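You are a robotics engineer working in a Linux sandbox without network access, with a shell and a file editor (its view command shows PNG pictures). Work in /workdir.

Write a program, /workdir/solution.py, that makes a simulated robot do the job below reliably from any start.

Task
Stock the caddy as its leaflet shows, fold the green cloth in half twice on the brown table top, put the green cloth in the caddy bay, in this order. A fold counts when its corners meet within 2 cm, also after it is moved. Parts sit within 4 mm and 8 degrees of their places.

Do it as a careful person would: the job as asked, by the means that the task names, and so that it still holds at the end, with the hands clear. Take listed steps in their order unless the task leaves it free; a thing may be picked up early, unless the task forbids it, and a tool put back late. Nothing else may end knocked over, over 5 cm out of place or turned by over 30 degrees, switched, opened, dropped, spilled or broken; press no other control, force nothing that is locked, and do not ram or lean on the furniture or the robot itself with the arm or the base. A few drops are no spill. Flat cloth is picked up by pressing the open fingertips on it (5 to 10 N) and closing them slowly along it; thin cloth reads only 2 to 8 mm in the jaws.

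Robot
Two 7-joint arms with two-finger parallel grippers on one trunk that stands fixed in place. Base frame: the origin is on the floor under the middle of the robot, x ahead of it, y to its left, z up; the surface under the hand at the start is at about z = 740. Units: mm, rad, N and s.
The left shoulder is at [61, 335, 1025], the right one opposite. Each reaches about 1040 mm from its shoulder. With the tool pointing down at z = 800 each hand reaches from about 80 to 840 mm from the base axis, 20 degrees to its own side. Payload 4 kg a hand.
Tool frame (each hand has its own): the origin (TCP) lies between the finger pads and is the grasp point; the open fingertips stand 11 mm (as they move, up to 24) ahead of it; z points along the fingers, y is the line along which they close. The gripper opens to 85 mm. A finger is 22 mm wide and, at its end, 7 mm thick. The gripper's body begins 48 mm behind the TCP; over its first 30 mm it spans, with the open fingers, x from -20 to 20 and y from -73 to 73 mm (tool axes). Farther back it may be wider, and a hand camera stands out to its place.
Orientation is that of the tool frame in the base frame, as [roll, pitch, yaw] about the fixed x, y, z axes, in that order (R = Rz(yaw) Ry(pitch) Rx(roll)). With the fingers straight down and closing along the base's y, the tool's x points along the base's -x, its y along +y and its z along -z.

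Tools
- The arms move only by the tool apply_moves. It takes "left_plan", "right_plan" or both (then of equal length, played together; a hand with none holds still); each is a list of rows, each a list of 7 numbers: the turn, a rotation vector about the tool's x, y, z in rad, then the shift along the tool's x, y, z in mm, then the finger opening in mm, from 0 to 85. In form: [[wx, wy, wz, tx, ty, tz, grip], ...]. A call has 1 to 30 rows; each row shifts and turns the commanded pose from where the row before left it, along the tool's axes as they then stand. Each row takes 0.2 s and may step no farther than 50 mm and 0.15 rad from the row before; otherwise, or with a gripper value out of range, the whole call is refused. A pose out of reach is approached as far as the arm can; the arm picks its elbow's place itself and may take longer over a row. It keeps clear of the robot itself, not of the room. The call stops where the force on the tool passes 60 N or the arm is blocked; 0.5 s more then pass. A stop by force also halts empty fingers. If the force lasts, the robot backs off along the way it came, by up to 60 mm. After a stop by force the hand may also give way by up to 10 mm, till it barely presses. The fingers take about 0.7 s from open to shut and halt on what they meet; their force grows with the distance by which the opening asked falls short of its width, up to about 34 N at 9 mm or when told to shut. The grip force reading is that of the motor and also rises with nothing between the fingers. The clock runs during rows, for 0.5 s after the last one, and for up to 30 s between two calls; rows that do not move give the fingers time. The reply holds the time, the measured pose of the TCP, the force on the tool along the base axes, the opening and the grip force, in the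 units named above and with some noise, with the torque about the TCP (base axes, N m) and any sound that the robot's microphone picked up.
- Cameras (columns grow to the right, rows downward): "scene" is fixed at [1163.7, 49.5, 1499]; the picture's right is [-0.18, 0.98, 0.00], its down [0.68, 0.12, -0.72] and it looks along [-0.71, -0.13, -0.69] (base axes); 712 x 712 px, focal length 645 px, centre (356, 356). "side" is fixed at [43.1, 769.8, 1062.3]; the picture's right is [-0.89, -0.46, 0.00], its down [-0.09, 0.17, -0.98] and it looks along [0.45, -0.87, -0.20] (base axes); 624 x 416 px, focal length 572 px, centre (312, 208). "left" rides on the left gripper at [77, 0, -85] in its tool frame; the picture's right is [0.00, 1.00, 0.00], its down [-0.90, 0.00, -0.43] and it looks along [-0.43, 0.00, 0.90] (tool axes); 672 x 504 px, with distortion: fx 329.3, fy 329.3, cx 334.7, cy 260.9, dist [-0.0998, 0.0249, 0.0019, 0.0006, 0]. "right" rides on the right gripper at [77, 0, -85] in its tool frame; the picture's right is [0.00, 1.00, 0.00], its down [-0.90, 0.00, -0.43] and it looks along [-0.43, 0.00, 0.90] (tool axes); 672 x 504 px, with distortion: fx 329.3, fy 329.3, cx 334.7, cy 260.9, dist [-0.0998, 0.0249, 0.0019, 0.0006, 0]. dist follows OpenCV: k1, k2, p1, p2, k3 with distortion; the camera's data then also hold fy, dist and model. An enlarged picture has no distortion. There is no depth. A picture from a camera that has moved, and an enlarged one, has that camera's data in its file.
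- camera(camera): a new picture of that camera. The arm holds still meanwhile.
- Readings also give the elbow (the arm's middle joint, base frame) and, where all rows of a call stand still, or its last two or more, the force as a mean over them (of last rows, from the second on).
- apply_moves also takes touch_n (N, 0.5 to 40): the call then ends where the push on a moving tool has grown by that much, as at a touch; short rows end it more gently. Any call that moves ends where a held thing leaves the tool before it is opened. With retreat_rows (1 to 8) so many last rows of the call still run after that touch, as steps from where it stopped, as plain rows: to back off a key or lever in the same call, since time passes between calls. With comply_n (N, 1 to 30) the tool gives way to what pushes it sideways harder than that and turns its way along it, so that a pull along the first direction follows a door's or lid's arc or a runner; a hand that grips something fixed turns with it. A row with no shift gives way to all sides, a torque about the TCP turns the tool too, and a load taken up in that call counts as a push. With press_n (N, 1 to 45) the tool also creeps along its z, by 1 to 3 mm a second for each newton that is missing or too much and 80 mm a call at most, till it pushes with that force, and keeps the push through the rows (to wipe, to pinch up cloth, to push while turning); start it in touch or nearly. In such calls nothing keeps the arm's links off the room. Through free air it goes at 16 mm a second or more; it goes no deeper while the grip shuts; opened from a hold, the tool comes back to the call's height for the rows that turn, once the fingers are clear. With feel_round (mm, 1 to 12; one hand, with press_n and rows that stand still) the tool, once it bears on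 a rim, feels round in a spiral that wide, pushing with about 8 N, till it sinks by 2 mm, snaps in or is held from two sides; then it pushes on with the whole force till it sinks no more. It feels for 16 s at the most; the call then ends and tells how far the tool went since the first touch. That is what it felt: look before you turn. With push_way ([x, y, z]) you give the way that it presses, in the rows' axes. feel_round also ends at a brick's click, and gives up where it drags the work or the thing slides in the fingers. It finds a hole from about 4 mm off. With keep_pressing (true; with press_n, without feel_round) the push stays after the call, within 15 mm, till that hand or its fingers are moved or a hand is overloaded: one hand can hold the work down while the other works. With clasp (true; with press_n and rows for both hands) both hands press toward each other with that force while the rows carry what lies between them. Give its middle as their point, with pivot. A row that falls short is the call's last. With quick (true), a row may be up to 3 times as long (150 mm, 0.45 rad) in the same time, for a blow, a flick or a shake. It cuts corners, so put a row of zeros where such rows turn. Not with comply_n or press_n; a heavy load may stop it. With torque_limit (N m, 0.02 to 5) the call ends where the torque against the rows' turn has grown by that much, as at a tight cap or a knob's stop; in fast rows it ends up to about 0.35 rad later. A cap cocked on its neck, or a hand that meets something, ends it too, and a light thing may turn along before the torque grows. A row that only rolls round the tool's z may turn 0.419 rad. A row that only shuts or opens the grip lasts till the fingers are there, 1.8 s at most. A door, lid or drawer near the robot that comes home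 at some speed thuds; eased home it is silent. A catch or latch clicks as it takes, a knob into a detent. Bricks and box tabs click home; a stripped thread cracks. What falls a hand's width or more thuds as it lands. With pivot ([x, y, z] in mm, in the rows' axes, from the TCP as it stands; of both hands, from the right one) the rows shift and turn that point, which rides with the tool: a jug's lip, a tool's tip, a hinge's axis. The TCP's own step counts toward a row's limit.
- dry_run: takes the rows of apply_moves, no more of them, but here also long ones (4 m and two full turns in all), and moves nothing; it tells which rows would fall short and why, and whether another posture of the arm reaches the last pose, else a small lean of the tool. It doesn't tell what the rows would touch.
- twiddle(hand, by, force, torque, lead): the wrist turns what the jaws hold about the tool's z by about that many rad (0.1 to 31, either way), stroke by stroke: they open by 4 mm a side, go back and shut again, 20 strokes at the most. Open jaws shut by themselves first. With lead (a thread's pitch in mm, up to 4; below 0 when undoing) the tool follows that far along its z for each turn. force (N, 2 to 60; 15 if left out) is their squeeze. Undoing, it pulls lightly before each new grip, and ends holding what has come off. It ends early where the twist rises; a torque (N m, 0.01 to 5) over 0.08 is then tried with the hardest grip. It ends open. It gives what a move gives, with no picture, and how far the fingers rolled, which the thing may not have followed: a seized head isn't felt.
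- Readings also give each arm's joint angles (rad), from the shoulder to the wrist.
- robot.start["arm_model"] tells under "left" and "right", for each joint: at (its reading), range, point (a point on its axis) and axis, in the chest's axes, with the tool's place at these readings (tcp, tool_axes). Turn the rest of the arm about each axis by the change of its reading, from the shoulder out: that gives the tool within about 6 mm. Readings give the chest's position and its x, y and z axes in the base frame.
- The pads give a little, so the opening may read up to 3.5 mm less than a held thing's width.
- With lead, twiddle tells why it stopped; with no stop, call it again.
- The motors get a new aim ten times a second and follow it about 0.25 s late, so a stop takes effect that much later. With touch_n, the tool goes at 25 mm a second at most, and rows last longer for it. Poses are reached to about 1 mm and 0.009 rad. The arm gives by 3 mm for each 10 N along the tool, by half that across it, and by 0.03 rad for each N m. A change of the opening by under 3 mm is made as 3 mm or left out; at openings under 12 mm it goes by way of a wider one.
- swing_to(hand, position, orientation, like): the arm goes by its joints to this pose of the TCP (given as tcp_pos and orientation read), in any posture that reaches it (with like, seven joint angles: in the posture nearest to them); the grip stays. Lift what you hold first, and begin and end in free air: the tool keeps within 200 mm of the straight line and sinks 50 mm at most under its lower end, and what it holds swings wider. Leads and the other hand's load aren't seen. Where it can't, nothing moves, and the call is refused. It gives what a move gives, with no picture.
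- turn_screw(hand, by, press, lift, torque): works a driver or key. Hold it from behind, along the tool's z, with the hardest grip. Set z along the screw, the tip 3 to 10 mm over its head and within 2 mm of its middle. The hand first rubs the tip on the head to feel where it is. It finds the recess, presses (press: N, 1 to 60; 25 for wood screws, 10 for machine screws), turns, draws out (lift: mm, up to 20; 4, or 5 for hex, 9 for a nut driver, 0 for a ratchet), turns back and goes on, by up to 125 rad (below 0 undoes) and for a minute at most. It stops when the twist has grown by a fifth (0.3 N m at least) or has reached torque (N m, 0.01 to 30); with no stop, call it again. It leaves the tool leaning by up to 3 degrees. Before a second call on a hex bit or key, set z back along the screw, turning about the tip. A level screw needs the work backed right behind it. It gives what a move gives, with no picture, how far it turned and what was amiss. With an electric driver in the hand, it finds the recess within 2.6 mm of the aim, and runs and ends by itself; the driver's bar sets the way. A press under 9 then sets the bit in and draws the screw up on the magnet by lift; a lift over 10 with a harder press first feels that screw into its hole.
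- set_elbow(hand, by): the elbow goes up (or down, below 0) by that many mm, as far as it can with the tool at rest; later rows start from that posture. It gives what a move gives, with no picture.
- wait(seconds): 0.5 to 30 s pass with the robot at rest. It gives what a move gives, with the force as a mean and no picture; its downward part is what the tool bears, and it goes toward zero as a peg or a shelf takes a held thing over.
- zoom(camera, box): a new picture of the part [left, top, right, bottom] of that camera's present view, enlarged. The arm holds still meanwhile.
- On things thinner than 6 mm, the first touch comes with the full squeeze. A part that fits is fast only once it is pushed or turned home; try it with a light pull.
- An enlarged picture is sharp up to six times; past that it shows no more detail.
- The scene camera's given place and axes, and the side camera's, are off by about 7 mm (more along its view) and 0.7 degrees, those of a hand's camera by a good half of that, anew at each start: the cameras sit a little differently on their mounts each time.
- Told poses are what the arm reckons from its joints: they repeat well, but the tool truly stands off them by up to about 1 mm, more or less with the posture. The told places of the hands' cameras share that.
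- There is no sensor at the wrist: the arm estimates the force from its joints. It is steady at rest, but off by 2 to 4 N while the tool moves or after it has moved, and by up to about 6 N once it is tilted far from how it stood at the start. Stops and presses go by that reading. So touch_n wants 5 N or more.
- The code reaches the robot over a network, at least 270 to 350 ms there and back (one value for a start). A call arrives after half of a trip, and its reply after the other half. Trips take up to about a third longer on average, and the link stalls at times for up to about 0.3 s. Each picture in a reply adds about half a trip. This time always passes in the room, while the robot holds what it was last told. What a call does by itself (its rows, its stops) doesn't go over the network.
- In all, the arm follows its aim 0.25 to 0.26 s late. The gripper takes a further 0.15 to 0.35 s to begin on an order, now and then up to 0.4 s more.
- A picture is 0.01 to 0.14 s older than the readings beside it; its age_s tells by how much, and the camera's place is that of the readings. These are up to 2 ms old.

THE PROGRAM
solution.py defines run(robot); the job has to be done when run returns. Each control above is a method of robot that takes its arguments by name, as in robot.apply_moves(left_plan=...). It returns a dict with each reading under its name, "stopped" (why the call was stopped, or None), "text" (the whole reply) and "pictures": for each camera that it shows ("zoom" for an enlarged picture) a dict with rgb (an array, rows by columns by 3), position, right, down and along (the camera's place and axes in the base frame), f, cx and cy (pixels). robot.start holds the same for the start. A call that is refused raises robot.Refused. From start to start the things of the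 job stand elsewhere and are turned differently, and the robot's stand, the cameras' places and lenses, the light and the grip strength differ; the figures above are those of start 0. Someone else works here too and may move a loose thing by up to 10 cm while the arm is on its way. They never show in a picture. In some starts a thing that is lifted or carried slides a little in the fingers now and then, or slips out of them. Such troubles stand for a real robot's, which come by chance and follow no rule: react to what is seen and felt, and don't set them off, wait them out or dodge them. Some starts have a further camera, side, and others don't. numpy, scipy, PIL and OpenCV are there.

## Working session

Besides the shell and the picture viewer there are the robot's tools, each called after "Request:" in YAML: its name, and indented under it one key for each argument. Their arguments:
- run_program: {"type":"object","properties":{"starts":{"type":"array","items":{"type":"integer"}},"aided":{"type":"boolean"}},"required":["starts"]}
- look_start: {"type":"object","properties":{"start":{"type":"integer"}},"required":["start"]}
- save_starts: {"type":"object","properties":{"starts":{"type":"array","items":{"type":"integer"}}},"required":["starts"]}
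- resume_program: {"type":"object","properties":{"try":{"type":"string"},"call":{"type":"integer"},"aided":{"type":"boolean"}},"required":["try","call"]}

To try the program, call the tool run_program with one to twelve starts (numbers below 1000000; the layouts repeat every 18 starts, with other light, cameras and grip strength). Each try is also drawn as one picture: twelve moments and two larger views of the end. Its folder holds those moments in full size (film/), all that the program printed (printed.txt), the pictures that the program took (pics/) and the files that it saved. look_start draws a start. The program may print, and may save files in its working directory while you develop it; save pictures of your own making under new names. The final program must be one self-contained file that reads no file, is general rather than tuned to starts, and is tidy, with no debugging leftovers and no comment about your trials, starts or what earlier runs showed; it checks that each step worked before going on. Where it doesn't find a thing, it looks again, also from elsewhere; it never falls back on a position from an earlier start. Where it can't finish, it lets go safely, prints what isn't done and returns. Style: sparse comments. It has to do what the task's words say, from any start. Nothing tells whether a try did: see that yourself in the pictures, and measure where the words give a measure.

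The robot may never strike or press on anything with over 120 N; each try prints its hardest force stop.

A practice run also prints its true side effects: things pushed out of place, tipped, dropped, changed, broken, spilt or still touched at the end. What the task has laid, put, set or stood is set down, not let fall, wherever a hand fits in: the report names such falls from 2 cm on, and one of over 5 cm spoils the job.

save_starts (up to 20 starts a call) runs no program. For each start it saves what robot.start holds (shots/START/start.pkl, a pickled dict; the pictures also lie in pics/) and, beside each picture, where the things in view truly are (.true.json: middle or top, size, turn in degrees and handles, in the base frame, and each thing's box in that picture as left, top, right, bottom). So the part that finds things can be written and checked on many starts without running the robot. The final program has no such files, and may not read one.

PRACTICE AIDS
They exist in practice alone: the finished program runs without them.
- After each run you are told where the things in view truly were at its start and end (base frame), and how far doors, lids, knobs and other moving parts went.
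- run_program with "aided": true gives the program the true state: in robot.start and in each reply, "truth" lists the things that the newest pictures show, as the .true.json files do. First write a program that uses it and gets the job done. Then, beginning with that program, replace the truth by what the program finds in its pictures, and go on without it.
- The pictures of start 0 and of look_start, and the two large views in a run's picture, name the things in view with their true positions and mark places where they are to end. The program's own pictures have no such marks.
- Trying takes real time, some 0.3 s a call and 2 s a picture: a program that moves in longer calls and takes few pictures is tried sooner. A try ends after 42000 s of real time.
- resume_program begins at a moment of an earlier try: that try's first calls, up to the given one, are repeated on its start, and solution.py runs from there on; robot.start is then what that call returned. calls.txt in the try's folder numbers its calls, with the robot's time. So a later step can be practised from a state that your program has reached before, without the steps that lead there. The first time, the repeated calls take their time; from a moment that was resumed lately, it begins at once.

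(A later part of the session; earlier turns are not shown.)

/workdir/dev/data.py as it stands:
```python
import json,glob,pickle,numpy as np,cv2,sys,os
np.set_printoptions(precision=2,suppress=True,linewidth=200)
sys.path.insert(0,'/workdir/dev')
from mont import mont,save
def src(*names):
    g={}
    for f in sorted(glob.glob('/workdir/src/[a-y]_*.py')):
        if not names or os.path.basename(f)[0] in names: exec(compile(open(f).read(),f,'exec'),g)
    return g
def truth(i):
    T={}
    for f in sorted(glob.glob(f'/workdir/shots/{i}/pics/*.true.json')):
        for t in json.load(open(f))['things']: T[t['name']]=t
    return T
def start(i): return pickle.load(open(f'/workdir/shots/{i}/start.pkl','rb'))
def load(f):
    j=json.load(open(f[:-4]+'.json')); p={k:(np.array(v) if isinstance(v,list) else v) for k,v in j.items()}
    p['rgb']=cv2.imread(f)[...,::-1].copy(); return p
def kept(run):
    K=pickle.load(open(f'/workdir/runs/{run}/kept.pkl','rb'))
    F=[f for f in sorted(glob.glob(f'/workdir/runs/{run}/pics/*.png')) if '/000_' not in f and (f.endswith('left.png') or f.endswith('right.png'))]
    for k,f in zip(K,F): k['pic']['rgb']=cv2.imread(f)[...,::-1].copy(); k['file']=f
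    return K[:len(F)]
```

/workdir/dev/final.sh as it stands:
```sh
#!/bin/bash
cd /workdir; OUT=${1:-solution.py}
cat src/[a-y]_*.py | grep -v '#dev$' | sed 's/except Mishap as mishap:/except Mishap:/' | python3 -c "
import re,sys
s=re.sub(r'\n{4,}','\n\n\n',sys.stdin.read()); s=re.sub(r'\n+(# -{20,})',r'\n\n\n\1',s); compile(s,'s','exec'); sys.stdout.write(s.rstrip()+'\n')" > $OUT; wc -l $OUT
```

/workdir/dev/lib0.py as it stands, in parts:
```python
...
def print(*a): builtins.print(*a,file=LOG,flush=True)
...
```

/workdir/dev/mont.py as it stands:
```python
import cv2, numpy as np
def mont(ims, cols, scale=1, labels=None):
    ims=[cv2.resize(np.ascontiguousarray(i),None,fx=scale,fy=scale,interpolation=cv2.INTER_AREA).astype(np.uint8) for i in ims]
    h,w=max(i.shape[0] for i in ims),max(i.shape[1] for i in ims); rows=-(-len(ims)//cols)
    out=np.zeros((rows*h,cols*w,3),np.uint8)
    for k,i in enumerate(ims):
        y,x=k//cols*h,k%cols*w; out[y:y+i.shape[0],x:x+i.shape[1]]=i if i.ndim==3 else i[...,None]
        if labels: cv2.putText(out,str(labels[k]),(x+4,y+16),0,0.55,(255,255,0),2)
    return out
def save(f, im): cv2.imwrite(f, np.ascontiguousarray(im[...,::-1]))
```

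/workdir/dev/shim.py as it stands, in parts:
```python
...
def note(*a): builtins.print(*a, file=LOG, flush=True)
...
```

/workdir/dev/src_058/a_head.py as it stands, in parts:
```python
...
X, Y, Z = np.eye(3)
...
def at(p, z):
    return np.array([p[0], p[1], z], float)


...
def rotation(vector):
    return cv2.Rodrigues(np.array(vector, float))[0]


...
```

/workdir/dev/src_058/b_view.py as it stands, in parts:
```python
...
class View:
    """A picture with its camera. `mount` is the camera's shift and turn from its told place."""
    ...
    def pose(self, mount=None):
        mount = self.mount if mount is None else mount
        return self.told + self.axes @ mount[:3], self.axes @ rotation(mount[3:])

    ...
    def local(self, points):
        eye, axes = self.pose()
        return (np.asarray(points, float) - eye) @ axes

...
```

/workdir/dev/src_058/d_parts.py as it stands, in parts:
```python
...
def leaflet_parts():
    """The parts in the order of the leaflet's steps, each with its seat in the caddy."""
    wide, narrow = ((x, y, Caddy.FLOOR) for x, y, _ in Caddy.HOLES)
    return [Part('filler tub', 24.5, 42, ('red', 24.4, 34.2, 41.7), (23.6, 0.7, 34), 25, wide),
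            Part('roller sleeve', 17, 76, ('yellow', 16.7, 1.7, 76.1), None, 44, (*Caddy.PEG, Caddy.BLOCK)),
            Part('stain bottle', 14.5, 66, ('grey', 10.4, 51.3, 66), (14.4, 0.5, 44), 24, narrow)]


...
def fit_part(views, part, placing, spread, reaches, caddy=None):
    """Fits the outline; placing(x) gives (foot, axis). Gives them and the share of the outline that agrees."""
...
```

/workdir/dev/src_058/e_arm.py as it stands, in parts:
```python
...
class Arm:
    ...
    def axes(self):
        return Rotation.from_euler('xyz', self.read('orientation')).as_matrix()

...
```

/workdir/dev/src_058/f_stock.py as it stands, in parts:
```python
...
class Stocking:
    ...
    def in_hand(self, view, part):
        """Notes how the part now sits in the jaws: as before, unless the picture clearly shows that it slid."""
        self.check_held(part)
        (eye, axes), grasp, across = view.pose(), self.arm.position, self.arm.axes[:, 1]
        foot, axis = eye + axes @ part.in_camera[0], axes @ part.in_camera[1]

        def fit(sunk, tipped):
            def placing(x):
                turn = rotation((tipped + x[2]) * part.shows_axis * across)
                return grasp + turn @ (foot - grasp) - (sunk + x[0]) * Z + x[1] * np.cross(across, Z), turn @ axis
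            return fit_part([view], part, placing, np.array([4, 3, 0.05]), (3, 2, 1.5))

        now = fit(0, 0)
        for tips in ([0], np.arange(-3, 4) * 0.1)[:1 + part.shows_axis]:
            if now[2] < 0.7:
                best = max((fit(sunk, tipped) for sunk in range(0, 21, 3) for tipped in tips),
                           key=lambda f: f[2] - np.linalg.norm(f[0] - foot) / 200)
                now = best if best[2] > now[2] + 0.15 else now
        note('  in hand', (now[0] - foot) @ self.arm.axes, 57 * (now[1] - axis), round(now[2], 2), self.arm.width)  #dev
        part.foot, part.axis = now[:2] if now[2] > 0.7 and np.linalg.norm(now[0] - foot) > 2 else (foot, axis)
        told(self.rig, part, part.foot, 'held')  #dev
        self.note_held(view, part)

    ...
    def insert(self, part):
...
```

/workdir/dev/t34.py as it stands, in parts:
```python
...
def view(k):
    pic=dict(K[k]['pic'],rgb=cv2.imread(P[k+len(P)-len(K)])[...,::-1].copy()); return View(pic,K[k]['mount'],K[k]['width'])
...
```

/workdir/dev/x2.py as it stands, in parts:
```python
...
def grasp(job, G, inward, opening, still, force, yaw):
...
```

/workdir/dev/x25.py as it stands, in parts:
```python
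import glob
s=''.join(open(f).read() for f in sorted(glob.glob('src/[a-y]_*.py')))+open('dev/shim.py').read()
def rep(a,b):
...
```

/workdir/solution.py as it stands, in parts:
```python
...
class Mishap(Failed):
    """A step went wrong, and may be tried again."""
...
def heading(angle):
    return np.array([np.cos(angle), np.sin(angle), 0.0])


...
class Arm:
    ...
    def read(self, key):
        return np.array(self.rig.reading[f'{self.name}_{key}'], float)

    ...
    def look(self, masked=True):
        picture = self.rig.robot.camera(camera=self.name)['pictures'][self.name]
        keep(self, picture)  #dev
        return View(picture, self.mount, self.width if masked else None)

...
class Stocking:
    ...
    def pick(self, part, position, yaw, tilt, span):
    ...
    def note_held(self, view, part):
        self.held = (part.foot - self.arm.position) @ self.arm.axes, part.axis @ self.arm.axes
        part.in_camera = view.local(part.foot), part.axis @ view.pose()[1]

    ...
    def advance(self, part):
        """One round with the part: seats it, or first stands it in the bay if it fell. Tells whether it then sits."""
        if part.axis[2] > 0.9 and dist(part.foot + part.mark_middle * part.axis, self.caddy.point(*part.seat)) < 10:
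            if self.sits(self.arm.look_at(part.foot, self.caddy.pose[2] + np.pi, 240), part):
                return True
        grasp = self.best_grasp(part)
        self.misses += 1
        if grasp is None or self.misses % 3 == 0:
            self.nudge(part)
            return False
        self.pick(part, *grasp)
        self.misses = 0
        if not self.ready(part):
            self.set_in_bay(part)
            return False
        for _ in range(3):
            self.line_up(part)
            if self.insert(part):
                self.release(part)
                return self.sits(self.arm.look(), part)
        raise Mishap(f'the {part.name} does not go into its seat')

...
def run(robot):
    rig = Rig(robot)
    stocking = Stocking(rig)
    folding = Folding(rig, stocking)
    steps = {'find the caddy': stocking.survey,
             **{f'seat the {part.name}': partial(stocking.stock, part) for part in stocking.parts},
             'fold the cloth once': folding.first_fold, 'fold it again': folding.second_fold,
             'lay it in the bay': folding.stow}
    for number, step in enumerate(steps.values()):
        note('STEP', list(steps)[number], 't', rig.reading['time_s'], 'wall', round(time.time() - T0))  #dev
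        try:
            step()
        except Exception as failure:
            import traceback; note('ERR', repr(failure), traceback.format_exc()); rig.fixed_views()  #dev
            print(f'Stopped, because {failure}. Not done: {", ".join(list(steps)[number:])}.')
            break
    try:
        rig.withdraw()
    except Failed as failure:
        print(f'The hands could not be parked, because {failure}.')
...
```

```bash
cd /workdir; grep -n "def look" -A16 src/e_arm.py | cut -c1-170 | head -60; grep -n "class View" -A22 src/b_view.py | cut -c1-170; sed -n 1,31p src/d_parts.py; sed -n 40,73p src/d_parts.py; ls runs/048_start421 | head
```

```text
108:    def look(self, masked=True):
109-        picture = self.rig.robot.camera(camera=self.name)['pictures'][self.name]
110-        keep(self, picture)  #dev
111-        return View(picture, self.mount, self.width if masked else None)
112-
113-    def vantage(self, target, yaw, height):
114-        """Where the TCP goes for the camera to see the target from that high, clear of the fingers."""
115-        return self.pulled_in(at(target, TABLE + height - 85) + heading(yaw) * (77 - 0.2 * height))
116-
117-    def fly(self, position, yaw, lean=LEVEL, **more):
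118-        """Goes there over everything that stands on the table."""
119-        here, height = self.pose(), max(position[2], CRUISE)
120-        self.go(dict(to=self.pulled_in(at(here, max(here[2], CRUISE)), here[4:7])),
121-                dict(to=self.pulled_in(at(position, height), lean), yaw=yaw, lean=lean, **more), dict(to=position))
122-
123:    def look_at(self, target, yaw, height):
124-        position = self.vantage(target, yaw, height)
125-        roll = self.roll(position, yaw)
126-        self.fly(position, yaw + np.clip(roll, 0.55, 2 * np.pi - 0.55) - roll)
127-        return self.look()
128-
129-    def park(self):
130-        self.fly(self.home, np.pi, grip=85)
131-
132-    def withdraw(self):
133-        """Lowers what the hand still holds until it is borne, lets go, backs off and parks."""
134-        if self.width > self.grip + 1.2 and self.position[2] > 800:
135-            self.go(dict(z=TABLE + 30), touch_n=8, step=10)
136-        if self.position[2] < CRUISE:
137-            lean = self.pose()[4:7]
138-            self.rig.play({self: [[0] * 6 + [min(self.width + 25, 85)]] * 4})
139-            with suppress(Mishap):
15:class View:
16-    """A picture with its camera. `mount` is the camera's shift and turn from its told place."""
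17-
18-    def __init__(self, picture, mount=None, grip=None):
19-        self.rgb = picture['rgb'].astype(np.float32)
20-        self.told = np.array(picture['position'], float)
21-        self.axes = np.array([picture['right'], picture['down'], picture['along']], float).T
22-        self.focal = np.array([picture['f'], picture.get('fy', picture['f'])], float)
23-        self.centre = np.array([picture['cx'], picture['cy']], float)
24-        self.lens = np.array(picture.get('dist', np.zeros(5)), float)
25-        self.mount = np.zeros(6) if mount is None else mount
26-        self.clear = np.pad(np.ones(np.subtract(self.rgb.shape[:2], 4), bool), 2)
27-        if grip is not None:
28-            self.clear &= ~self.fingers(grip)
29-        r, g, b = np.log(cv2.GaussianBlur(self.rgb, (0, 0), 0.8) + 4).transpose(2, 0, 1)
30-        self.hues, self.shades, self.tones = (r - g, b - g, g - np.median(g)), 40 * np.log(self.rgb + 10), {}
31-
32-    def pose(self, mount=None):
33-        mount = self.mount if mount is None else mount
34-        return self.told + self.axes @ mount[:3], self.axes @ rotation(mount[3:])
35-
36-    @property
37-    def eye(self):
# ---------------------------------------------------------------- the parts

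class Part:
    """A round part. Its mark is the cylinder (colour, radius, from and to what height) by which it is seen.

    Its barrel (radius, from and to what height) is the plain cylinder under the mark, if there is one."""

    def __init__(self, name, radius, height, mark, barrel, hold, seat):
        self.name, self.radius, self.height, self.barrel = name, radius, height, barrel
        self.tone, self.mark = mark[0], mark[1:]
        self.mark_middle, self.hold, self.seat = (mark[2] + mark[3]) / 2, hold, seat
        # A mark that is about as long as it is wide tells nothing of the direction.
        self.shows_axis = abs(mark[3] - mark[2] - 2 * mark[1]) > 20
        self.reversible = seat[2] == Caddy.BLOCK
        self.entry = Caddy.PEG_TOP if self.reversible else Caddy.BLOCK
        self.foot, self.axis, self.in_camera, self.seated = None, Z, None, False

    def rims(self, foot, axis, mark=None):
        radius, low, high = mark or self.mark
        a = unit(np.cross(axis, X if abs(axis[0]) < 0.7 else Y))
        rim = radius * ring(48) @ np.array([a, np.cross(axis, a), axis])
        return np.r_[foot + low * axis + rim, foot + high * axis + rim]

    def body(self, foot, axis, margin=0):
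        return self.rims(foot, axis, (self.radius + margin, -margin, self.height + margin))

    @property
    def standing(self):
        return self.axis[2] > 0.96


def outline_hits(view, part, foot, axis, reach, caddy):
    """Seeks the mark's outline in the picture; given the caddy, all of the part's outline that is not sunk in it.

    Gives how many places were tried, and a row for each hit: eye, tangent plane's normal, rim's radius and height."""
    sight = unit(foot + part.mark_middle * axis - view.eye)
    side = unit(np.cross(axis, sight))
    ways = ring(60) @ np.array([side, np.cross(sight, side), sight])
    shapes = [part.mark, part.barrel] if caddy and part.barrel else [part.mark]
    tried, rows = 0, []
    for shape in shapes:
        radius, low, high = shape
        normals, heights = ways, np.where(ways @ axis > 0, high, low)
        if shape is part.barrel:
            normals, heights = ways[ways @ axis < 0][::2], heights[ways @ axis < 0][::2]
        if caddy:
            along = np.arange(low + 3, high, 2.5 / max(np.linalg.norm(np.cross(axis, sight)), 0.1))
            normals, heights = np.r_[normals, np.repeat([side, -side], len(along), 0)], np.r_[heights, along, along]
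        outward = normals - np.outer(normals @ axis, axis)
        points = foot + np.outer(heights, axis) + radius * outward / np.linalg.norm(outward, axis=1)[:, None]
        # The glossy cap has no steady colour of its own: close by, any edge will do.
        any_edge = shape is part.barrel or part.tone == 'grey' and reach <= 3
        hits, sound = view.edges(points, normals, view.shades if any_edge else view.contrast(part.tone), reach, 7)
        shown = view.shows(points)
        if caddy:
            shown &= ~caddy.raised(points) | (points[:, 2] > Caddy.BLOCK)
        if len(shapes) > 1 and (shape is part.mark) == (axis @ sight > 0):
            shown &= ~view.hidden(points, [part.rims(foot, axis, shapes[shape is part.mark])])
        normals = np.cross(hits - view.eye, np.cross(normals, sight))
        normals /= np.linalg.norm(normals, axis=1)[:, None]
        tried += shown.sum()
        rows.append(np.c_[np.tile(view.eye, (len(hits), 1)), normals, radius + 0 * heights, heights][sound & shown])
    return tried, np.concatenate(rows)


calls.txt
film
film.png
kept.pkl
log.txt
pics
printed.txt
solution.py
```

```bash
cd /workdir; cat > dev/t127.py <<'EOF'
import sys,time,re; sys.path.insert(0,'dev')
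from data import *
g=src(); g['note']=lambda *a:None; globals().update(g)
np.set_printoptions(precision=1,suppress=True)
def case(run,p0,p1,name):
    K=kept(run); part=[p for p in leaflet_parts() if name in p.name][0]
    k=K[p0]; v0=View(k['pic'],k['mount'],k['width']); c=np.array(k['truth'][part.name]['centre'],float)
    foot0,_,a=fit_part([v0],part,lambda x:(c-part.height/2*Z+at(x,0),Z),np.array([3,3.]),(3,2,1.5))
    cam=v0.local(foot0),Z@v0.pose()[1]
    for p in p1:
        k=K[p]; view=View(k['pic'],k['mount'],k['width']); (eye,axes),grasp,across=view.pose(),k['pos'],k['axes'][:,1]
        foot,axis=eye+axes@cam[0],axes@cam[1]; T=k['truth'][part.name]
        def fit(sunk,aside,tipped):
            def placing(x):
                turn=rotation((tipped+x[2])*part.shows_axis*across)
                return grasp+turn@(foot-grasp)-(sunk+x[0])*Z+(aside+x[1])*np.cross(across,Z),turn@axis
            return fit_part([view],part,placing,np.array([4,3,0.05]),(3,2,1.5))
        show=lambda t,f:print('   ',t,'agree %.2f'%f[2],'err',f[0]+f[1]*part.height/2-T['centre'],'tilt %.0f'%np.degrees(np.arccos(f[1][2])))
        print(run,p,'true move',(np.array(T['centre'])-foot-axis*part.height/2)@k['axes'],'tilt',T.get('tilt'))
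        show('first',fit(0,0,0))
        key=lambda f:f[2]-np.linalg.norm(f[0]-foot)/200
        for tag,S in (('sunk',product(range(0,21,3),[0],[0])),('side',product(range(0,28,3),(-12,-6,0,6,12),[0])),('all',product(range(0,28,4),(-12,-6,0,6,12),np.arange(-3,4)*0.12))):
            t=time.time(); show(tag,max((fit(*s) for s in S),key=key)); print('      %.1f s'%(time.time()-t))
if __name__=='__main__':
    case('059_start553',25,(26,27,28,29),'roller'); case('048_start421',17,(18,),'roller')
EOF
timeout 550 python3 dev/t127.py
```

```text
059_start553 26 true move [12.7  0.5 19.4] tilt 1
    first agree 0.38 err [-6.3  0.9 48.2] tilt 13
    sunk agree 0.46 err [-6.4  0.9 35. ] tilt 13
      0.1 s
    side agree 0.98 err [1.7 0.5 2.2] tilt nan
      0.7 s
    all agree 1.00 err [4.4 0.3 7. ] tilt 2
      3.1 s
059_start553 27 true move [17.   0.3 18.7] tilt 8
    first agree 0.00 err [-14.2   0.8  21.3] tilt 4
    sunk agree 0.41 err [-9.6  0.6 49.1] tilt 14
      0.1 s
    side agree 0.56 err [ 5. -0. 10.] tilt nan
      0.5 s
    all agree 0.93 err [ 7.5 -0.1 13. ] tilt nan
      2.3 s
059_start553 28 true move [22.3  1.3 15.1] tilt 20
    first agree 0.00 err [-22.1   1.9  15.2] tilt nan
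    sunk agree 0.00 err [-22.1   1.9  15.2] tilt nan
      0.0 s
    side agree 0.44 err [-5.5  1.4 35.8] tilt 9
      0.4 s
    all agree 1.00 err [4.1 1.1 6.1] tilt 13
      2.7 s
059_start553 29 true move [21.1  0.2 15.5] tilt 18
    first agree 0.00 err [-18.9   0.8  19.2] tilt 3
    sunk agree 0.00 err [-19.1   0.8  13.9] tilt 2
      0.0 s
    side agree 0.40 err [-0.7  0.3  5.6] tilt 0
      0.4 s
    all agree 0.91 err [0.  0.3 0.2] tilt 17
      2.2 s
048_start421 18 true move [ 3.6 -0.7 24.6] tilt 22
    first agree 0.00 err [-8.4 -4.4 23.9] tilt 1
    sunk agree 0.39 err [-5.6 -3.2 58.8] tilt 8
      0.2 s
    side agree 0.59 err [ 1.2 -0.2 15.8] tilt 1
      0.6 s
    all agree 0.59 err [ 1.2 -0.2 15.8] tilt 1
      3.6 s/workdir/dev/t127.py:18: RuntimeWarning: invalid value encountered in arccos
  show=lambda t,f:print('   ',t,'agree %.2f'%f[2],'err',f[0]+f[1]*part.height/2-T['centre'],'tilt %.0f'%np.degrees(np.arccos(f[1][2])))
```

```bash
cd /workdir; python3 - <<'EOF'
f='src/f_stock.py'; s=open(f).read()
def rep(a,b):
    global s
    assert s.count(a)==1,a; s=s.replace(a,b)
rep("        now = fit(0, 0)\n","        now = first = fit(0, 0)\n")
rep("""        part.foot, part.axis = now[:2] if now[2] > 0.7 and""","""        if first[2] < 0.5 and now[2] <= 0.7:
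            self.held = self.held[0] - 12 * Z @ self.arm.axes, self.held[1]
            raise Mishap(f'the {part.name} has slid far and must be gripped anew')
        part.foot, part.axis = now[:2] if now[2] > 0.7 and""")
rep("round(now[2], 2), self.arm.width)  #dev","round(now[2], 2), self.arm.width, round(first[2], 2))  #dev")
open(f,'w').write(s)
EOF
cat > dev/x26.py <<'EOF'
import glob
s=''.join(open(f).read() for f in sorted(glob.glob('src/[a-y]_*.py')))+open('dev/shim.py').read()
def rep(a,b):
    global s
    assert s.count(a)==1,a; s=s.replace(a,b)
rep("enumerate(steps.values()):","enumerate(list(steps.values())[:4]):")
compile(s,'s','exec'); open('solution.py','w').write(s)
EOF
python3 dev/x26.py; sed -n '/def in_hand/,/def ground/p' src/f_stock.py | cut -c1-130
```

```text
    def in_hand(self, view, part):
        """Notes how the part now sits in the jaws: as before, unless the picture clearly shows that it slid."""
        self.check_held(part)
        (eye, axes), grasp, across = view.pose(), self.arm.position, self.arm.axes[:, 1]
        foot, axis = eye + axes @ part.in_camera[0], axes @ part.in_camera[1]

        def fit(sunk, tipped):
            def placing(x):
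                turn = rotation((tipped + x[2]) * part.shows_axis * across)
                return grasp + turn @ (foot - grasp) - (sunk + x[0]) * Z + x[1] * np.cross(across, Z), turn @ axis
            return fit_part([view], part, placing, np.array([4, 3, 0.05]), (3, 2, 1.5))

        now = first = fit(0, 0)
        for tips in ([0], np.arange(-3, 4) * 0.1)[:1 + part.shows_axis]:
            if now[2] < 0.7:
                best = max((fit(sunk, tipped) for sunk in range(0, 21, 3) for tipped in tips),
                           key=lambda f: f[2] - np.linalg.norm(f[0] - foot) / 200)
                now = best if best[2] > now[2] + 0.15 else now
        note('  in hand', (now[0] - foot) @ self.arm.axes, 57 * (now[1] - axis), round(now[2], 2), self.arm.width, round(first[2],
        if first[2] < 0.5 and now[2] <= 0.7:
            self.held = self.held[0] - 12 * Z @ self.arm.axes, self.held[1]
            raise Mishap(f'the {part.name} has slid far and must be gripped anew')
        part.foot, part.axis = now[:2] if now[2] > 0.7 and np.linalg.norm(now[0] - foot) > 2 else (foot, axis)
        told(self.rig, part, part.foot, 'held')  #dev
        self.note_held(view, part)

    def ground(self, part, points):
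```

Request:
run_program:
  starts: [553,421]
  aided: true

```text
start 553: the program ran to its end; ended at 113 s after 56 calls; force stops 0; side effects: none; picture: runs/060_start553/film.png
truly, at the start (base frame, mm): blue caddy middle [600.0, -366.0, 773.0], turned -93.0 degrees; filler tub middle [566.0, -213.0, 761.0], turned -97.0 degrees; roller sleeve middle [642.0, -174.0, 778.0], turned 138.0 degrees; stain bottle middle [476.0, -199.0, 773.0], turned 135.0 degrees; green cloth middle [586.0, 109.0, 741.0], its own corners [[454.0, -102.0, 741.0], [756.0, -57.0, 741.0], [711.0, 305.0, 741.0], [409.0, 260.0, 741.0]], 100% lying open; brown table top top [730.0, 175.0, 740.0], turned -90.0 degrees; caddy bay top [635.0, -368.0, 746.0], turned -93.0 degrees
truly, at the end (base frame, mm): blue caddy middle [600.0, -366.0, 773.0], turned -93.0 degrees; filler tub middle [476.0, -300.0, 767.0], turned 163.0 degrees; roller sleeve middle [472.0, -367.0, 800.0], turned 120.0 degrees; stain bottle middle [470.0, -423.0, 779.0], turned -176.0 degrees; green cloth middle [586.0, 109.0, 741.0], its own corners [[454.0, -102.0, 741.0], [756.0, -57.0, 741.0], [711.0, 305.0, 741.0], [409.0, 260.0, 741.0]], 100% lying open; brown table top top [730.0, 175.0, 740.0], turned -90.0 degrees; caddy bay top [635.0, -368.0, 746.0], turned -93.0 degrees; white mailer front wall middle [454.0, 520.0, 741.0], turned to 0.0 degrees (shut 90.0, open 0.0); white mailer right front ear middle [455.0, 410.0, 741.0], turned to -0.0 degrees (shut 90.0, open 0.0); white mailer middle [540.0, 520.0, 741.0], turned -90.0 degrees; white mailer right outer wall middle [540.0, 402.0, 741.0], turned to -0.0 degrees (shut 90.0, open 0.0); white mailer right wall top middle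 [540.0, 369.0, 741.0], turned to 0.0 degrees (shut 90.0, open 0.0); white mailer right inner wall middle [540.0, 337.0, 741.0], turned to 0.0 degrees (shut 90.0, open 0.0); white mailer left outer wall middle [540.0, 638.0, 741.0], turned to -0.0 degrees (shut 90.0, open 0.0); white mailer back wall middle [626.0, 520.0, 741.0], turned to -0.0 degrees (shut 90.0, open 0.0); white mailer right back ear middle [625.0, 410.0, 741.0], turned to 0.0 degrees (shut 90.0, open 0.0)
truly, parts that move: white mailer front wall turns from 90 (shut) to 0 (open) degrees: 0 at the start, 0 to 0 on the way, 0 at the end; white mailer right front ear turns from 90 (shut) to 0 (open) degrees: -0 at the start, -0 to -0 on the way, -0 at the end; white mailer right outer wall turns from 90 (shut) to 0 (open) degrees: -0 at the start, -0 to -0 on the way, -0 at the end; white mailer right wall top turns from 90 (shut) to 0 (open) degrees: 0 at the start, 0 to 0 on the way, 0 at the end; white mailer right inner wall turns from 90 (shut) to 0 (open) degrees: 0 at the start, 0 to 0 on the way, 0 at the end; white mailer left outer wall turns from 90 (shut) to 0 (open) degrees: -0 at the start, -0 to -0 on the way, -0 at the end; white mailer back wall turns from 90 (shut) to 0 (open) degrees: -0 at the start, -0 to -0 on the way, -0 at the end; white mailer right back ear turns from 90 (shut) to 0 (open) degrees: 0 at the start, 0 to 0 on the way, 0 at the end

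start 421: the program ran to its end; ended at 141 s after 75 calls; force stops 0; side effects: none; picture: runs/060_start421/film.png
truly, at the start (base frame, mm): blue caddy middle [538.0, -224.0, 773.0], turned -89.0 degrees; filler tub middle [614.0, -35.0, 761.0], turned -85.0 degrees; roller sleeve middle [734.0, -25.0, 778.0], turned 23.0 degrees; stain bottle middle [514.0, -86.0, 773.0], turned -84.0 degrees; green cloth middle [544.0, 197.0, 741.0], its own corners [[389.0, 3.0, 741.0], [694.0, 13.0, 741.0], [690.0, 377.0, 741.0], [386.0, 368.0, 741.0]], 100% lying open; brown table top top [680.0, 325.0, 740.0], turned -90.0 degrees; caddy bay top [573.0, -223.0, 746.0], turned -89.0 degrees
truly, at the end (base frame, mm): blue caddy middle [602.0, -242.0, 773.0], turned -89.0 degrees; filler tub middle [472.0, -184.0, 767.0], turned 131.0 degrees; roller sleeve middle [473.0, -251.0, 800.0], turned -3.0 degrees; stain bottle middle [475.0, -309.0, 779.0], turned -25.0 degrees; green cloth middle [544.0, 197.0, 741.0], its own corners [[389.0, 3.0, 741.0], [694.0, 13.0, 741.0], [690.0, 377.0, 741.0], [386.0, 368.0, 741.0]], 100% lying open; brown table top top [680.0, 325.0, 740.0], turned -90.0 degrees; caddy bay top [637.0, -241.0, 746.0], turned -89.0 degrees; white mailer right front ear middle [405.0, 560.0, 741.0], turned to -0.0 degrees (shut 90.0, open 0.0); white mailer right inner wall middle [490.0, 487.0, 741.0], turned to 0.0 degrees (shut 90.0, open 0.0); white mailer right wall top middle [490.0, 519.0, 741.0], turned to 0.0 degrees (shut 90.0, open 0.0); white mailer right outer wall middle [490.0, 552.0, 741.0], turned to -0.0 degrees (shut 90.0, open 0.0); white mailer front wall middle [404.0, 670.0, 741.0], turned to 0.0 degrees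 (shut 90.0, open 0.0); white mailer right back ear middle [574.0, 560.0, 741.0], turned to 0.0 degrees (shut 90.0, open 0.0); white mailer middle [490.0, 670.0, 741.0], turned -90.0 degrees; white mailer back wall middle [576.0, 670.0, 741.0], turned to -0.0 degrees (shut 90.0, open 0.0); white mailer right lid wing middle [661.0, 572.0, 741.0], turned to 0.0 degrees (shut 90.0, open 0.0)
truly, parts that move: white mailer right front ear turns from 90 (shut) to 0 (open) degrees: -0 at the start, -0 to -0 on the way, -0 at the end; white mailer right inner wall turns from 90 (shut) to 0 (open) degrees: 0 at the start, 0 to 0 on the way, 0 at the end; white mailer right wall top turns from 90 (shut) to 0 (open) degrees: 0 at the start, 0 to 0 on the way, 0 at the end; white mailer right outer wall turns from 90 (shut) to 0 (open) degrees: -0 at the start, -0 to -0 on the way, -0 at the end; white mailer front wall turns from 90 (shut) to 0 (open) degrees: 0 at the start, 0 to 0 on the way, 0 at the end; white mailer right back ear turns from 90 (shut) to 0 (open) degrees: 0 at the start, 0 to 0 on the way, 0 at the end; white mailer back wall turns from 90 (shut) to 0 (open) degrees: -0 at the start, -0 to -0 on the way, -0 at the end; white mailer right lid wing turns from 90 (shut) to 0 (open) degrees: 0 at the start, 0 to 0 on the way, 0 at the end
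```

```bash
cd /workdir; for s in 553 421; do echo == $s; grep -E "in hand|held|MISHAP|STOP|sits|caddy \[" runs/060_start$s/log.txt | awk '!/caddy \[/ || /[ -\[]([1-9][0-9]|[4-9])\./' | cut -c1-150; done
```

```text
== 553
  in hand [-0.2  0.   2.2] [-0.1  0.1  0. ] 1.0 48.1 1.0
   held filler pic 6 err [-0.3  0.6  0.2] tilt 3 t 47.0
   sits 0.97 [ 0.1 -0.3  0. ] filler pic 7 err [-0.5 -0.6  0. ] tilt 0 t 53.6
  in hand [ 0.1  0.  -0.1] [ 0. -0.  0.] 0.87 34.7 0.87
   held roller pic 11 err [ 1.2  0.6 -0.3] tilt 0 t 71.1
   sits 0.95 [-0.6 -0.7 -0.2] roller pic 12 err [-0.3  0.3 -0.2] tilt 0 t 79.3
  in hand [-1.  0.  1.] [0. 0. 0.] 0.92 28.8 0.92
   held stain  pic 16 err [-0.3  1.3  0.2] tilt 0 t 97.5
   sits 0.98 [-0.3 -2.1 -3.4] stain  pic 17 err [-0.9 -0.3 -3.4] tilt 0 t 104.1
== 421
STOP stopped in row 9 (right hand): the held thing left the tool; the commanded pose is now the measured one
MISHAP a move was stopped: stopped in row 9 (right hand): the held thing left the tool; the commanded pose is now the measured one
  caddy [ 64.5 -18.9   0. ]
  in hand [-0.3 -0.   0.4] [ 0.3 -0.1 -0. ] 1.0 48.5 1.0
   held filler pic 13 err [ 0.7 -0.1 -0.5] tilt 0 t 78.8
   sits 0.95 [-0.2  1.   0. ] filler pic 14 err [1.1 0.2 0. ] tilt 0 t 85.0
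  in hand [-0.3 -0.  -0.2] [ 0.2  0.  -0. ] 0.76 34.0 0.76
   held roller pic 18 err [ 1.9  0.5 -0. ] tilt 0 t 101.6
   sits 0.93 [-0.2  0.2  0. ] roller pic 19 err [1.7 0.7 0. ] tilt 0 t 109.7
  in hand [0.8 0.  2. ] [0. 0. 0.] 0.95 28.7 0.95
   held stain  pic 23 err [1.  1.2 1.2] tilt 0 t 126.2
   sits 0.92 [-0.1 -2.3 -2. ] stain  pic 24 err [ 1.1 -0.3 -2. ] tilt 0 t 132.4
```

```bash
cd /workdir; cat > dev/x27.py <<'EOF'
import glob
s=''.join(open(f).read() for f in sorted(glob.glob('src/[a-y]_*.py')))+open('dev/shim.py').read()
def rep(a,b):
    global s
    assert s.count(a)==1,a; s=s.replace(a,b)
rep("enumerate(steps.values()):","enumerate(list(steps.values())[:4]):")
rep("        self.pick(part, *grasp)\n","""        wrong = part.name not in WRONG; WRONG.add(part.name)
        up, side = {'f': (8, 0), 'r': (16, 7), 's': (0, 0)}[part.name[0]]
        if wrong: grasp = (grasp[0] + up * Z + side * heading(grasp[1]), *grasp[1:])
        self.pick(part, *grasp)
        if wrong:
            keep_foot = part.foot.copy(); view = self.arm.look()
            part.foot = part.foot + up * Z + 14 * heading(grasp[1]); self.note_held(view, part); note('WRONG', part.name)
            if side == 0: self.held = (keep_foot + up * Z - self.arm.position) @ self.arm.axes, self.held[1]
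""")
s+="\nWRONG=set()\n"
compile(s,'s','exec'); open('solution.py','w').write(s)
EOF
python3 dev/x27.py
```

```text
(no output)
```

Request:
run_program:
  starts: [564,566]
  aided: true

```text
start 564: the program ran to its end; ended at 197 s after 109 calls; force stops 0; side effects: none; picture: runs/061_start564/film.png
truly, at the start (base frame, mm): blue caddy middle [521.0, -358.0, 773.0], turned -84.0 degrees; filler tub middle [379.0, -185.0, 761.0], turned -3.0 degrees; roller sleeve middle [668.0, -192.0, 778.0], turned 33.0 degrees; stain bottle middle [540.0, -196.0, 773.0], turned -97.0 degrees; green cloth middle [526.0, 93.0, 741.0], its own corners [[371.0, -101.0, 741.0], [676.0, -91.0, 741.0], [672.0, 274.0, 741.0], [367.0, 264.0, 741.0]], 100% lying open; brown table top top [680.0, 175.0, 740.0], turned -90.0 degrees; caddy bay top [556.0, -354.0, 746.0], turned -84.0 degrees; white mailer right inner wall middle [490.0, 337.0, 741.0], turned to 0.0 degrees (shut 90.0, open 0.0); white mailer right wall top middle [490.0, 369.0, 741.0], turned to 0.0 degrees (shut 90.0, open 0.0); white mailer right outer wall middle [490.0, 402.0, 741.0], turned to -0.0 degrees (shut 90.0, open 0.0); white mailer right front ear middle [405.0, 410.0, 741.0], turned to -0.0 degrees (shut 90.0, open 0.0); leaflet middle [855.0, -109.0, 873.0], turned -98.0 degrees
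truly, at the end (base frame, mm): blue caddy middle [521.0, -358.0, 773.0], turned -83.0 degrees; filler tub middle [388.0, -314.0, 767.0], turned 19.0 degrees; roller sleeve middle [396.0, -379.0, 800.0], turned -21.0 degrees; stain bottle middle [402.0, -435.0, 779.0], turned -16.0 degrees; green cloth middle [526.0, 93.0, 741.0], its own corners [[371.0, -101.0, 741.0], [676.0, -91.0, 741.0], [672.0, 274.0, 741.0], [367.0, 264.0, 741.0]], 100% lying open; brown table top top [680.0, 175.0, 740.0], turned -90.0 degrees; caddy bay top [556.0, -354.0, 746.0], turned -83.0 degrees; white mailer front wall middle [404.0, 520.0, 741.0], turned to 0.0 degrees (shut 90.0, open 0.0); white mailer right front ear middle [405.0, 410.0, 741.0], turned to -0.0 degrees (shut 90.0, open 0.0); white mailer middle [490.0, 520.0, 741.0], turned -90.0 degrees; white mailer right outer wall middle [490.0, 402.0, 741.0], turned to -0.0 degrees (shut 90.0, open 0.0); white mailer right wall top middle [490.0, 369.0, 741.0], turned to 0.0 degrees (shut 90.0, open 0.0); white mailer right inner wall middle [490.0, 337.0, 741.0], turned to 0.0 degrees (shut 90.0, open 0.0); white mailer back wall middle [576.0, 520.0, 741.0], turned to -0.0 degrees (shut 90.0, open 0.0); white mailer right back ear middle [575.0, 410.0, 741.0], turned to 0.0 degrees (shut 90.0, open 0.0); white mailer lid middle [660.0, 520.0, 741.0], turned to -0.0 degrees (shut 90.0, open 0.0)
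truly, parts that move: white mailer right inner wall turns from 90 (shut) to 0 (open) degrees: 0 at the start, 0 to 0 on the way, 0 at the end; white mailer right wall top turns from 90 (shut) to 0 (open) degrees: 0 at the start, 0 to 0 on the way, 0 at the end; white mailer right outer wall turns from 90 (shut) to 0 (open) degrees: -0 at the start, -0 to -0 on the way, -0 at the end; white mailer right front ear turns from 90 (shut) to 0 (open) degrees: -0 at the start, -0 to -0 on the way, -0 at the end; white mailer front wall turns from 90 (shut) to 0 (open) degrees: 0 at the start, 0 to 0 on the way, 0 at the end; white mailer left front ear turns from 90 (shut) to 0 (open) degrees: -0 at the start, -0 to -0 on the way, -0 at the end; white mailer left outer wall turns from 90 (shut) to 0 (open) degrees: -0 at the start, -0 to -0 on the way, -0 at the end; white mailer back wall turns from 90 (shut) to 0 (open) degrees: -0 at the start, -0 to -0 on the way, -0 at the end

start 566: the program ran to its end; ended at 208 s after 109 calls; force stops 0; side effects: none; picture: runs/061_start566/film.png
truly, at the start (base frame, mm): blue caddy middle [557.0, -333.0, 773.0], turned -90.0 degrees; filler tub middle [455.0, -171.0, 761.0], turned -71.0 degrees; roller sleeve middle [569.0, -161.0, 778.0], turned -18.0 degrees; stain bottle middle [690.0, -114.0, 773.0], turned -45.0 degrees; green cloth middle [534.0, 130.0, 741.0], its own corners [[397.0, -77.0, 741.0], [700.0, -40.0, 741.0], [663.0, 323.0, 741.0], [361.0, 286.0, 741.0]], 100% lying open; brown table top top [680.0, 225.0, 740.0], turned -90.0 degrees; caddy bay top [592.0, -333.0, 746.0], turned -90.0 degrees; white mailer right inner wall middle [490.0, 387.0, 741.0], turned to 0.0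 degrees (shut 90.0, open 0.0); leaflet middle [844.0, -114.0, 873.0], turned -90.0 degrees; white mailer right wall top middle [490.0, 419.0, 741.0], turned to 0.0 degrees (shut 90.0, open 0.0); white mailer right outer wall middle [490.0, 452.0, 741.0], turned to -0.0 degrees (shut 90.0, open 0.0)
truly, at the end (base frame, mm): blue caddy middle [557.0, -333.0, 773.0], turned -90.0 degrees; filler tub middle [430.0, -273.0, 767.0], turned -10.0 degrees; roller sleeve middle [429.0, -340.0, 800.0], turned 57.0 degrees; stain bottle middle [429.0, -396.0, 779.0], turned -45.0 degrees; green cloth middle [534.0, 130.0, 741.0], its own corners [[397.0, -77.0, 741.0], [700.0, -40.0, 741.0], [663.0, 323.0, 741.0], [361.0, 286.0, 741.0]], 100% lying open; brown table top top [680.0, 225.0, 740.0], turned -90.0 degrees; caddy bay top [592.0, -333.0, 746.0], turned -90.0 degrees; white mailer right front ear middle [405.0, 460.0, 741.0], turned to -0.0 degrees (shut 90.0, open 0.0); white mailer front wall middle [404.0, 570.0, 741.0], turned to 0.0 degrees (shut 90.0, open 0.0); white mailer right outer wall middle [490.0, 452.0, 741.0], turned to -0.0 degrees (shut 90.0, open 0.0); white mailer right wall top middle [490.0, 419.0, 741.0], turned to 0.0 degrees (shut 90.0, open 0.0); white mailer middle [490.0, 570.0, 741.0], turned -90.0 degrees; white mailer right inner wall middle [490.0, 387.0, 741.0], turned to 0.0 degrees (shut 90.0, open 0.0); white mailer right back ear middle [574.0, 460.0, 741.0], turned to 0.0 degrees (shut 90.0, open 0.0); white mailer left front ear middle [405.0, 680.0, 741.0], turned to -0.0 degrees (shut 90.0, open 0.0); white mailer back wall middle [576.0, 570.0, 741.0], turned to -0.0 degrees (shut 90.0, open 0.0)
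truly, parts that move: white mailer right inner wall turns from 90 (shut) to 0 (open) degrees: 0 at the start, 0 to 0 on the way, 0 at the end; white mailer right wall top turns from 90 (shut) to 0 (open) degrees: 0 at the start, 0 to 0 on the way, 0 at the end; white mailer right outer wall turns from 90 (shut) to 0 (open) degrees: -0 at the start, -0 to -0 on the way, -0 at the end; white mailer right front ear turns from 90 (shut) to 0 (open) degrees: -0 at the start, -0 to -0 on the way, -0 at the end; white mailer front wall turns from 90 (shut) to 0 (open) degrees: 0 at the start, 0 to 0 on the way, 0 at the end; white mailer right back ear turns from 90 (shut) to 0 (open) degrees: 0 at the start, 0 to 0 on the way, 0 at the end; white mailer left front ear turns from 90 (shut) to 0 (open) degrees: -0 at the start, -0 to -0 on the way, -0 at the end; white mailer back wall turns from 90 (shut) to 0 (open) degrees: -0 at the start, -0 to -0 on the way, -0 at the end
```

```bash
cd /workdir; for s in 564 566; do echo == $s; grep -E "WRONG|in hand|held|MISHAP|STOP|sits|spot|down|ERR|caddy \[" runs/061_start$s/log.txt | awk '!/caddy \[/ || /[ -\[]([1-9][0-9]|[4-9])\./' | cut -c1-130; done
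```

```text
== 564
   spot [0. 0. 1.] filler pic 2 err [0.4 0.2 0. ] tilt 0 t 26.0
   spot [0. 0. 1.] roller pic 2 err [4.5 1.4 0. ] tilt 0 t 26.0
   spot [0. 0. 1.] stain  pic 2 err [1.7 0.5 0. ] tilt 0 t 26.0
WRONG filler tub
  in hand [ 7.2  0.  14.2] [-1.8  1.5 -0. ] 0.48 49.0 0.0
MISHAP the filler tub has slid far and must be gripped anew
   spot [0. 0. 1.] filler pic 11 err [ 0.6 -0.3  0. ] tilt 0 t 69.4
   spot [0. 0. 1.] roller pic 11 err [3.1 3.2 0. ] tilt 0 t 69.4
   spot [0. 0. 1.] stain  pic 11 err [ 1.2 -0.   0. ] tilt 0 t 69.4
  in hand [-0.7  0.   0.3] [ 0.5 -0.4 -0. ] 1.0 49.0 1.0
   held filler pic 15 err [ 0.9 -0.   0.1] tilt 0 t 86.3
  down False [ 0.8 -0.6  0.6] [-1.4  0.   0.1]
   sits 0.98 [ 0.8 -0.7  0.2] filler pic 16 err [1.3 0.4 0.2] tilt 0 t 92.4
WRONG roller sleeve
  in hand [15.1 -0.  17.8] [-11.5  -1.3  -1.3] 0.61 34.3 0.0
MISHAP the roller sleeve has slid far and must be gripped anew
STOP stopped in row 7 (right hand): the force on the tool changed by as much as was asked; the commanded pose now lies on the row'
   spot [0. 0. 1.] roller pic 25 err [ 1.2 -2.8  0. ] tilt 0 t 139.8
   spot [0. 0. 1.] stain  pic 25 err [ 1.4 -0.2  0. ] tilt 0 t 139.8
  in hand [ 0.2  0.  -0.2] [-0. -0.  0.] 0.98 34.3 0.98
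   held roller pic 29 err [ 1.5 -0.4  0.3] tilt 0 t 156.7
  down False [ 0.4 -0.5  0.5] [-2.3  0.2  1.5]
   sits 0.95 [ 0.6 -0.3 -0.2] roller pic 30 err [ 1.   0.3 -0.2] tilt 0 t 164.3
WRONG stain bottle
  in hand [14.4 -0.  -0.5] [0. 0. 0.] 1.0 28.9 0.6
   held stain  pic 35 err [ 0.6  0.3 -0.2] tilt 0 t 182.8
  down False [ 0.7 -0.2 -0.1] [-2.4  0.2  1.6]
   sits 0.93 [ 0.9 -2.8 -3.7] stain  pic 36 err [ 1.3 -2.3 -3.7] tilt 0 t 188.9
== 566
   spot [0. 0. 1.] filler pic 2 err [-0.9 -1.7  0. ] tilt 0 t 26.6
   spot [0. 0. 1.] roller pic 2 err [0.2 3.  0. ] tilt 0 t 26.6
   spot [0. 0. 1.] stain  pic 2 err [-0.4 -0.7  0. ] tilt 0 t 26.6
WRONG filler tub
  in hand [ 3.7  0.  17.8] [-4.3  1.7 -0.2] 0.47 48.4 0.0
MISHAP the filler tub has slid far and must be gripped anew
   spot [0. 0. 1.] filler pic 11 err [ 0.2 -1.1  0. ] tilt 0 t 72.2
   spot [0. 0. 1.] roller pic 11 err [-2.1  3.9  0. ] tilt 0 t 72.2
   spot [0. 0. 1.] stain  pic 11 err [-1.8 -2.7  0. ] tilt 0 t 72.2
  in hand [-0.4  0.   0.2] [0.3 0.  0. ] 1.0 48.4 1.0
   held filler pic 15 err [-0.3 -0.4 -0.1] tilt 0 t 90.1
  down False [ 0.7 -0.1  0.1] [1.5 0.1 0.1]
   sits 0.95 [ 0.9 -0.4 -0.1] filler pic 16 err [-0.3 -1.3 -0.1] tilt 0 t 96.4
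WRONG roller sleeve
  in hand [ 16.2   0.1 -18. ] [-13.7   0.   -1.7] 0.55 33.2 0.31
MISHAP the roller sleeve has slid far and must be gripped anew
STOP stopped in row 7 (right hand): the force on the tool changed by as much as was asked; the commanded pose now lies on the row'
   spot [0. 0. 1.] roller pic 25 err [-0.3 -3.1  0. ] tilt 0 t 139.5
   spot None stain  pic 25 err None tilt 0 t 139.5
  in hand [ 0.8 -0.  -0.3] [-0.3 -0.  -0. ] 0.96 34.8 0.96
   held roller pic 29 err [-0.2 -0.7  0. ] tilt 0 t 164.9
  down False [ 0.  -0.3  0.2] [ 0.2 -0.1  0.3]
   sits 0.93 [ 0.8 -0.6 -0. ] roller pic 30 err [ 0.9 -1.  -0. ] tilt 0 t 172.8
WRONG stain bottle
  in hand [14.5 -0.  -0.4] [0. 0. 0.] 0.89 28.4 0.38
   held stain  pic 35 err [-0.8 -1.2 -0. ] tilt 0 t 192.5
  down False [ 0.1 -0.5  0.1] [-0.3 -0.3  1.2]
   sits 0.97 [ 0.4 -2.5 -3.5] stain  pic 36 err [ 0.5 -2.6 -3.5] tilt 0 t 199.0
```

```bash
cd /workdir; dev/final.sh dev/final_062.py; cp dev/final_062.py solution.py; rm -rf dev/src_062; cp -r src dev/src_062; diff dev/final_058.py solution.py; grep -nE "note\(|truth|AIDED|open\(|pickle|#dev|gaps\(|peek\(|flap\(" solution.py; awk 'length>120' solution.py | wc -l; python3 -c "import solution"; ls runs | grep -E "start(546|547|548|549|550|551|555|560|561|613|590|589)$"
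```

```text
1569 dev/final_062.py
1096c1096
<         now = fit(0, 0)
---
>         now = first = fit(0, 0)
1101a1102,1104
>         if first[2] < 0.5 and now[2] <= 0.7:
>             self.held = self.held[0] - 12 * Z @ self.arm.axes, self.held[1]
>             raise Mishap(f'the {part.name} has slid far and must be gripped anew')
1358c1361,1362
<         crease, half = self.point(137, 250 - 137 * self.SLANT, 0), dist(*grips.values()) / 2
---
>         # Where a ruck shortens the middle line, the hands part and draw it taut.
>         crease, half = self.point(137, 250 - 137 * self.SLANT, 0), max(dist(*grips.values()) / 2, CLOTH[1] / 2 - 31.5)
1463c1467
<                         for p, extra in ((held, 24.5 * across), (tip, -0.5 * across - 2.5 * inward))]
---
>                         for p, extra in ((held, 24.5 * across), (tip, -0.3 * across - inward))]
1498c1502
<         sheet, _, point = self.bring_out(4, self.INSET, 0, 22.5 + more, 32.5 + more)
---
>         sheet, _, point = self.bring_out(4, self.INSET, 0, 22 + more, 32 + more)
0
```

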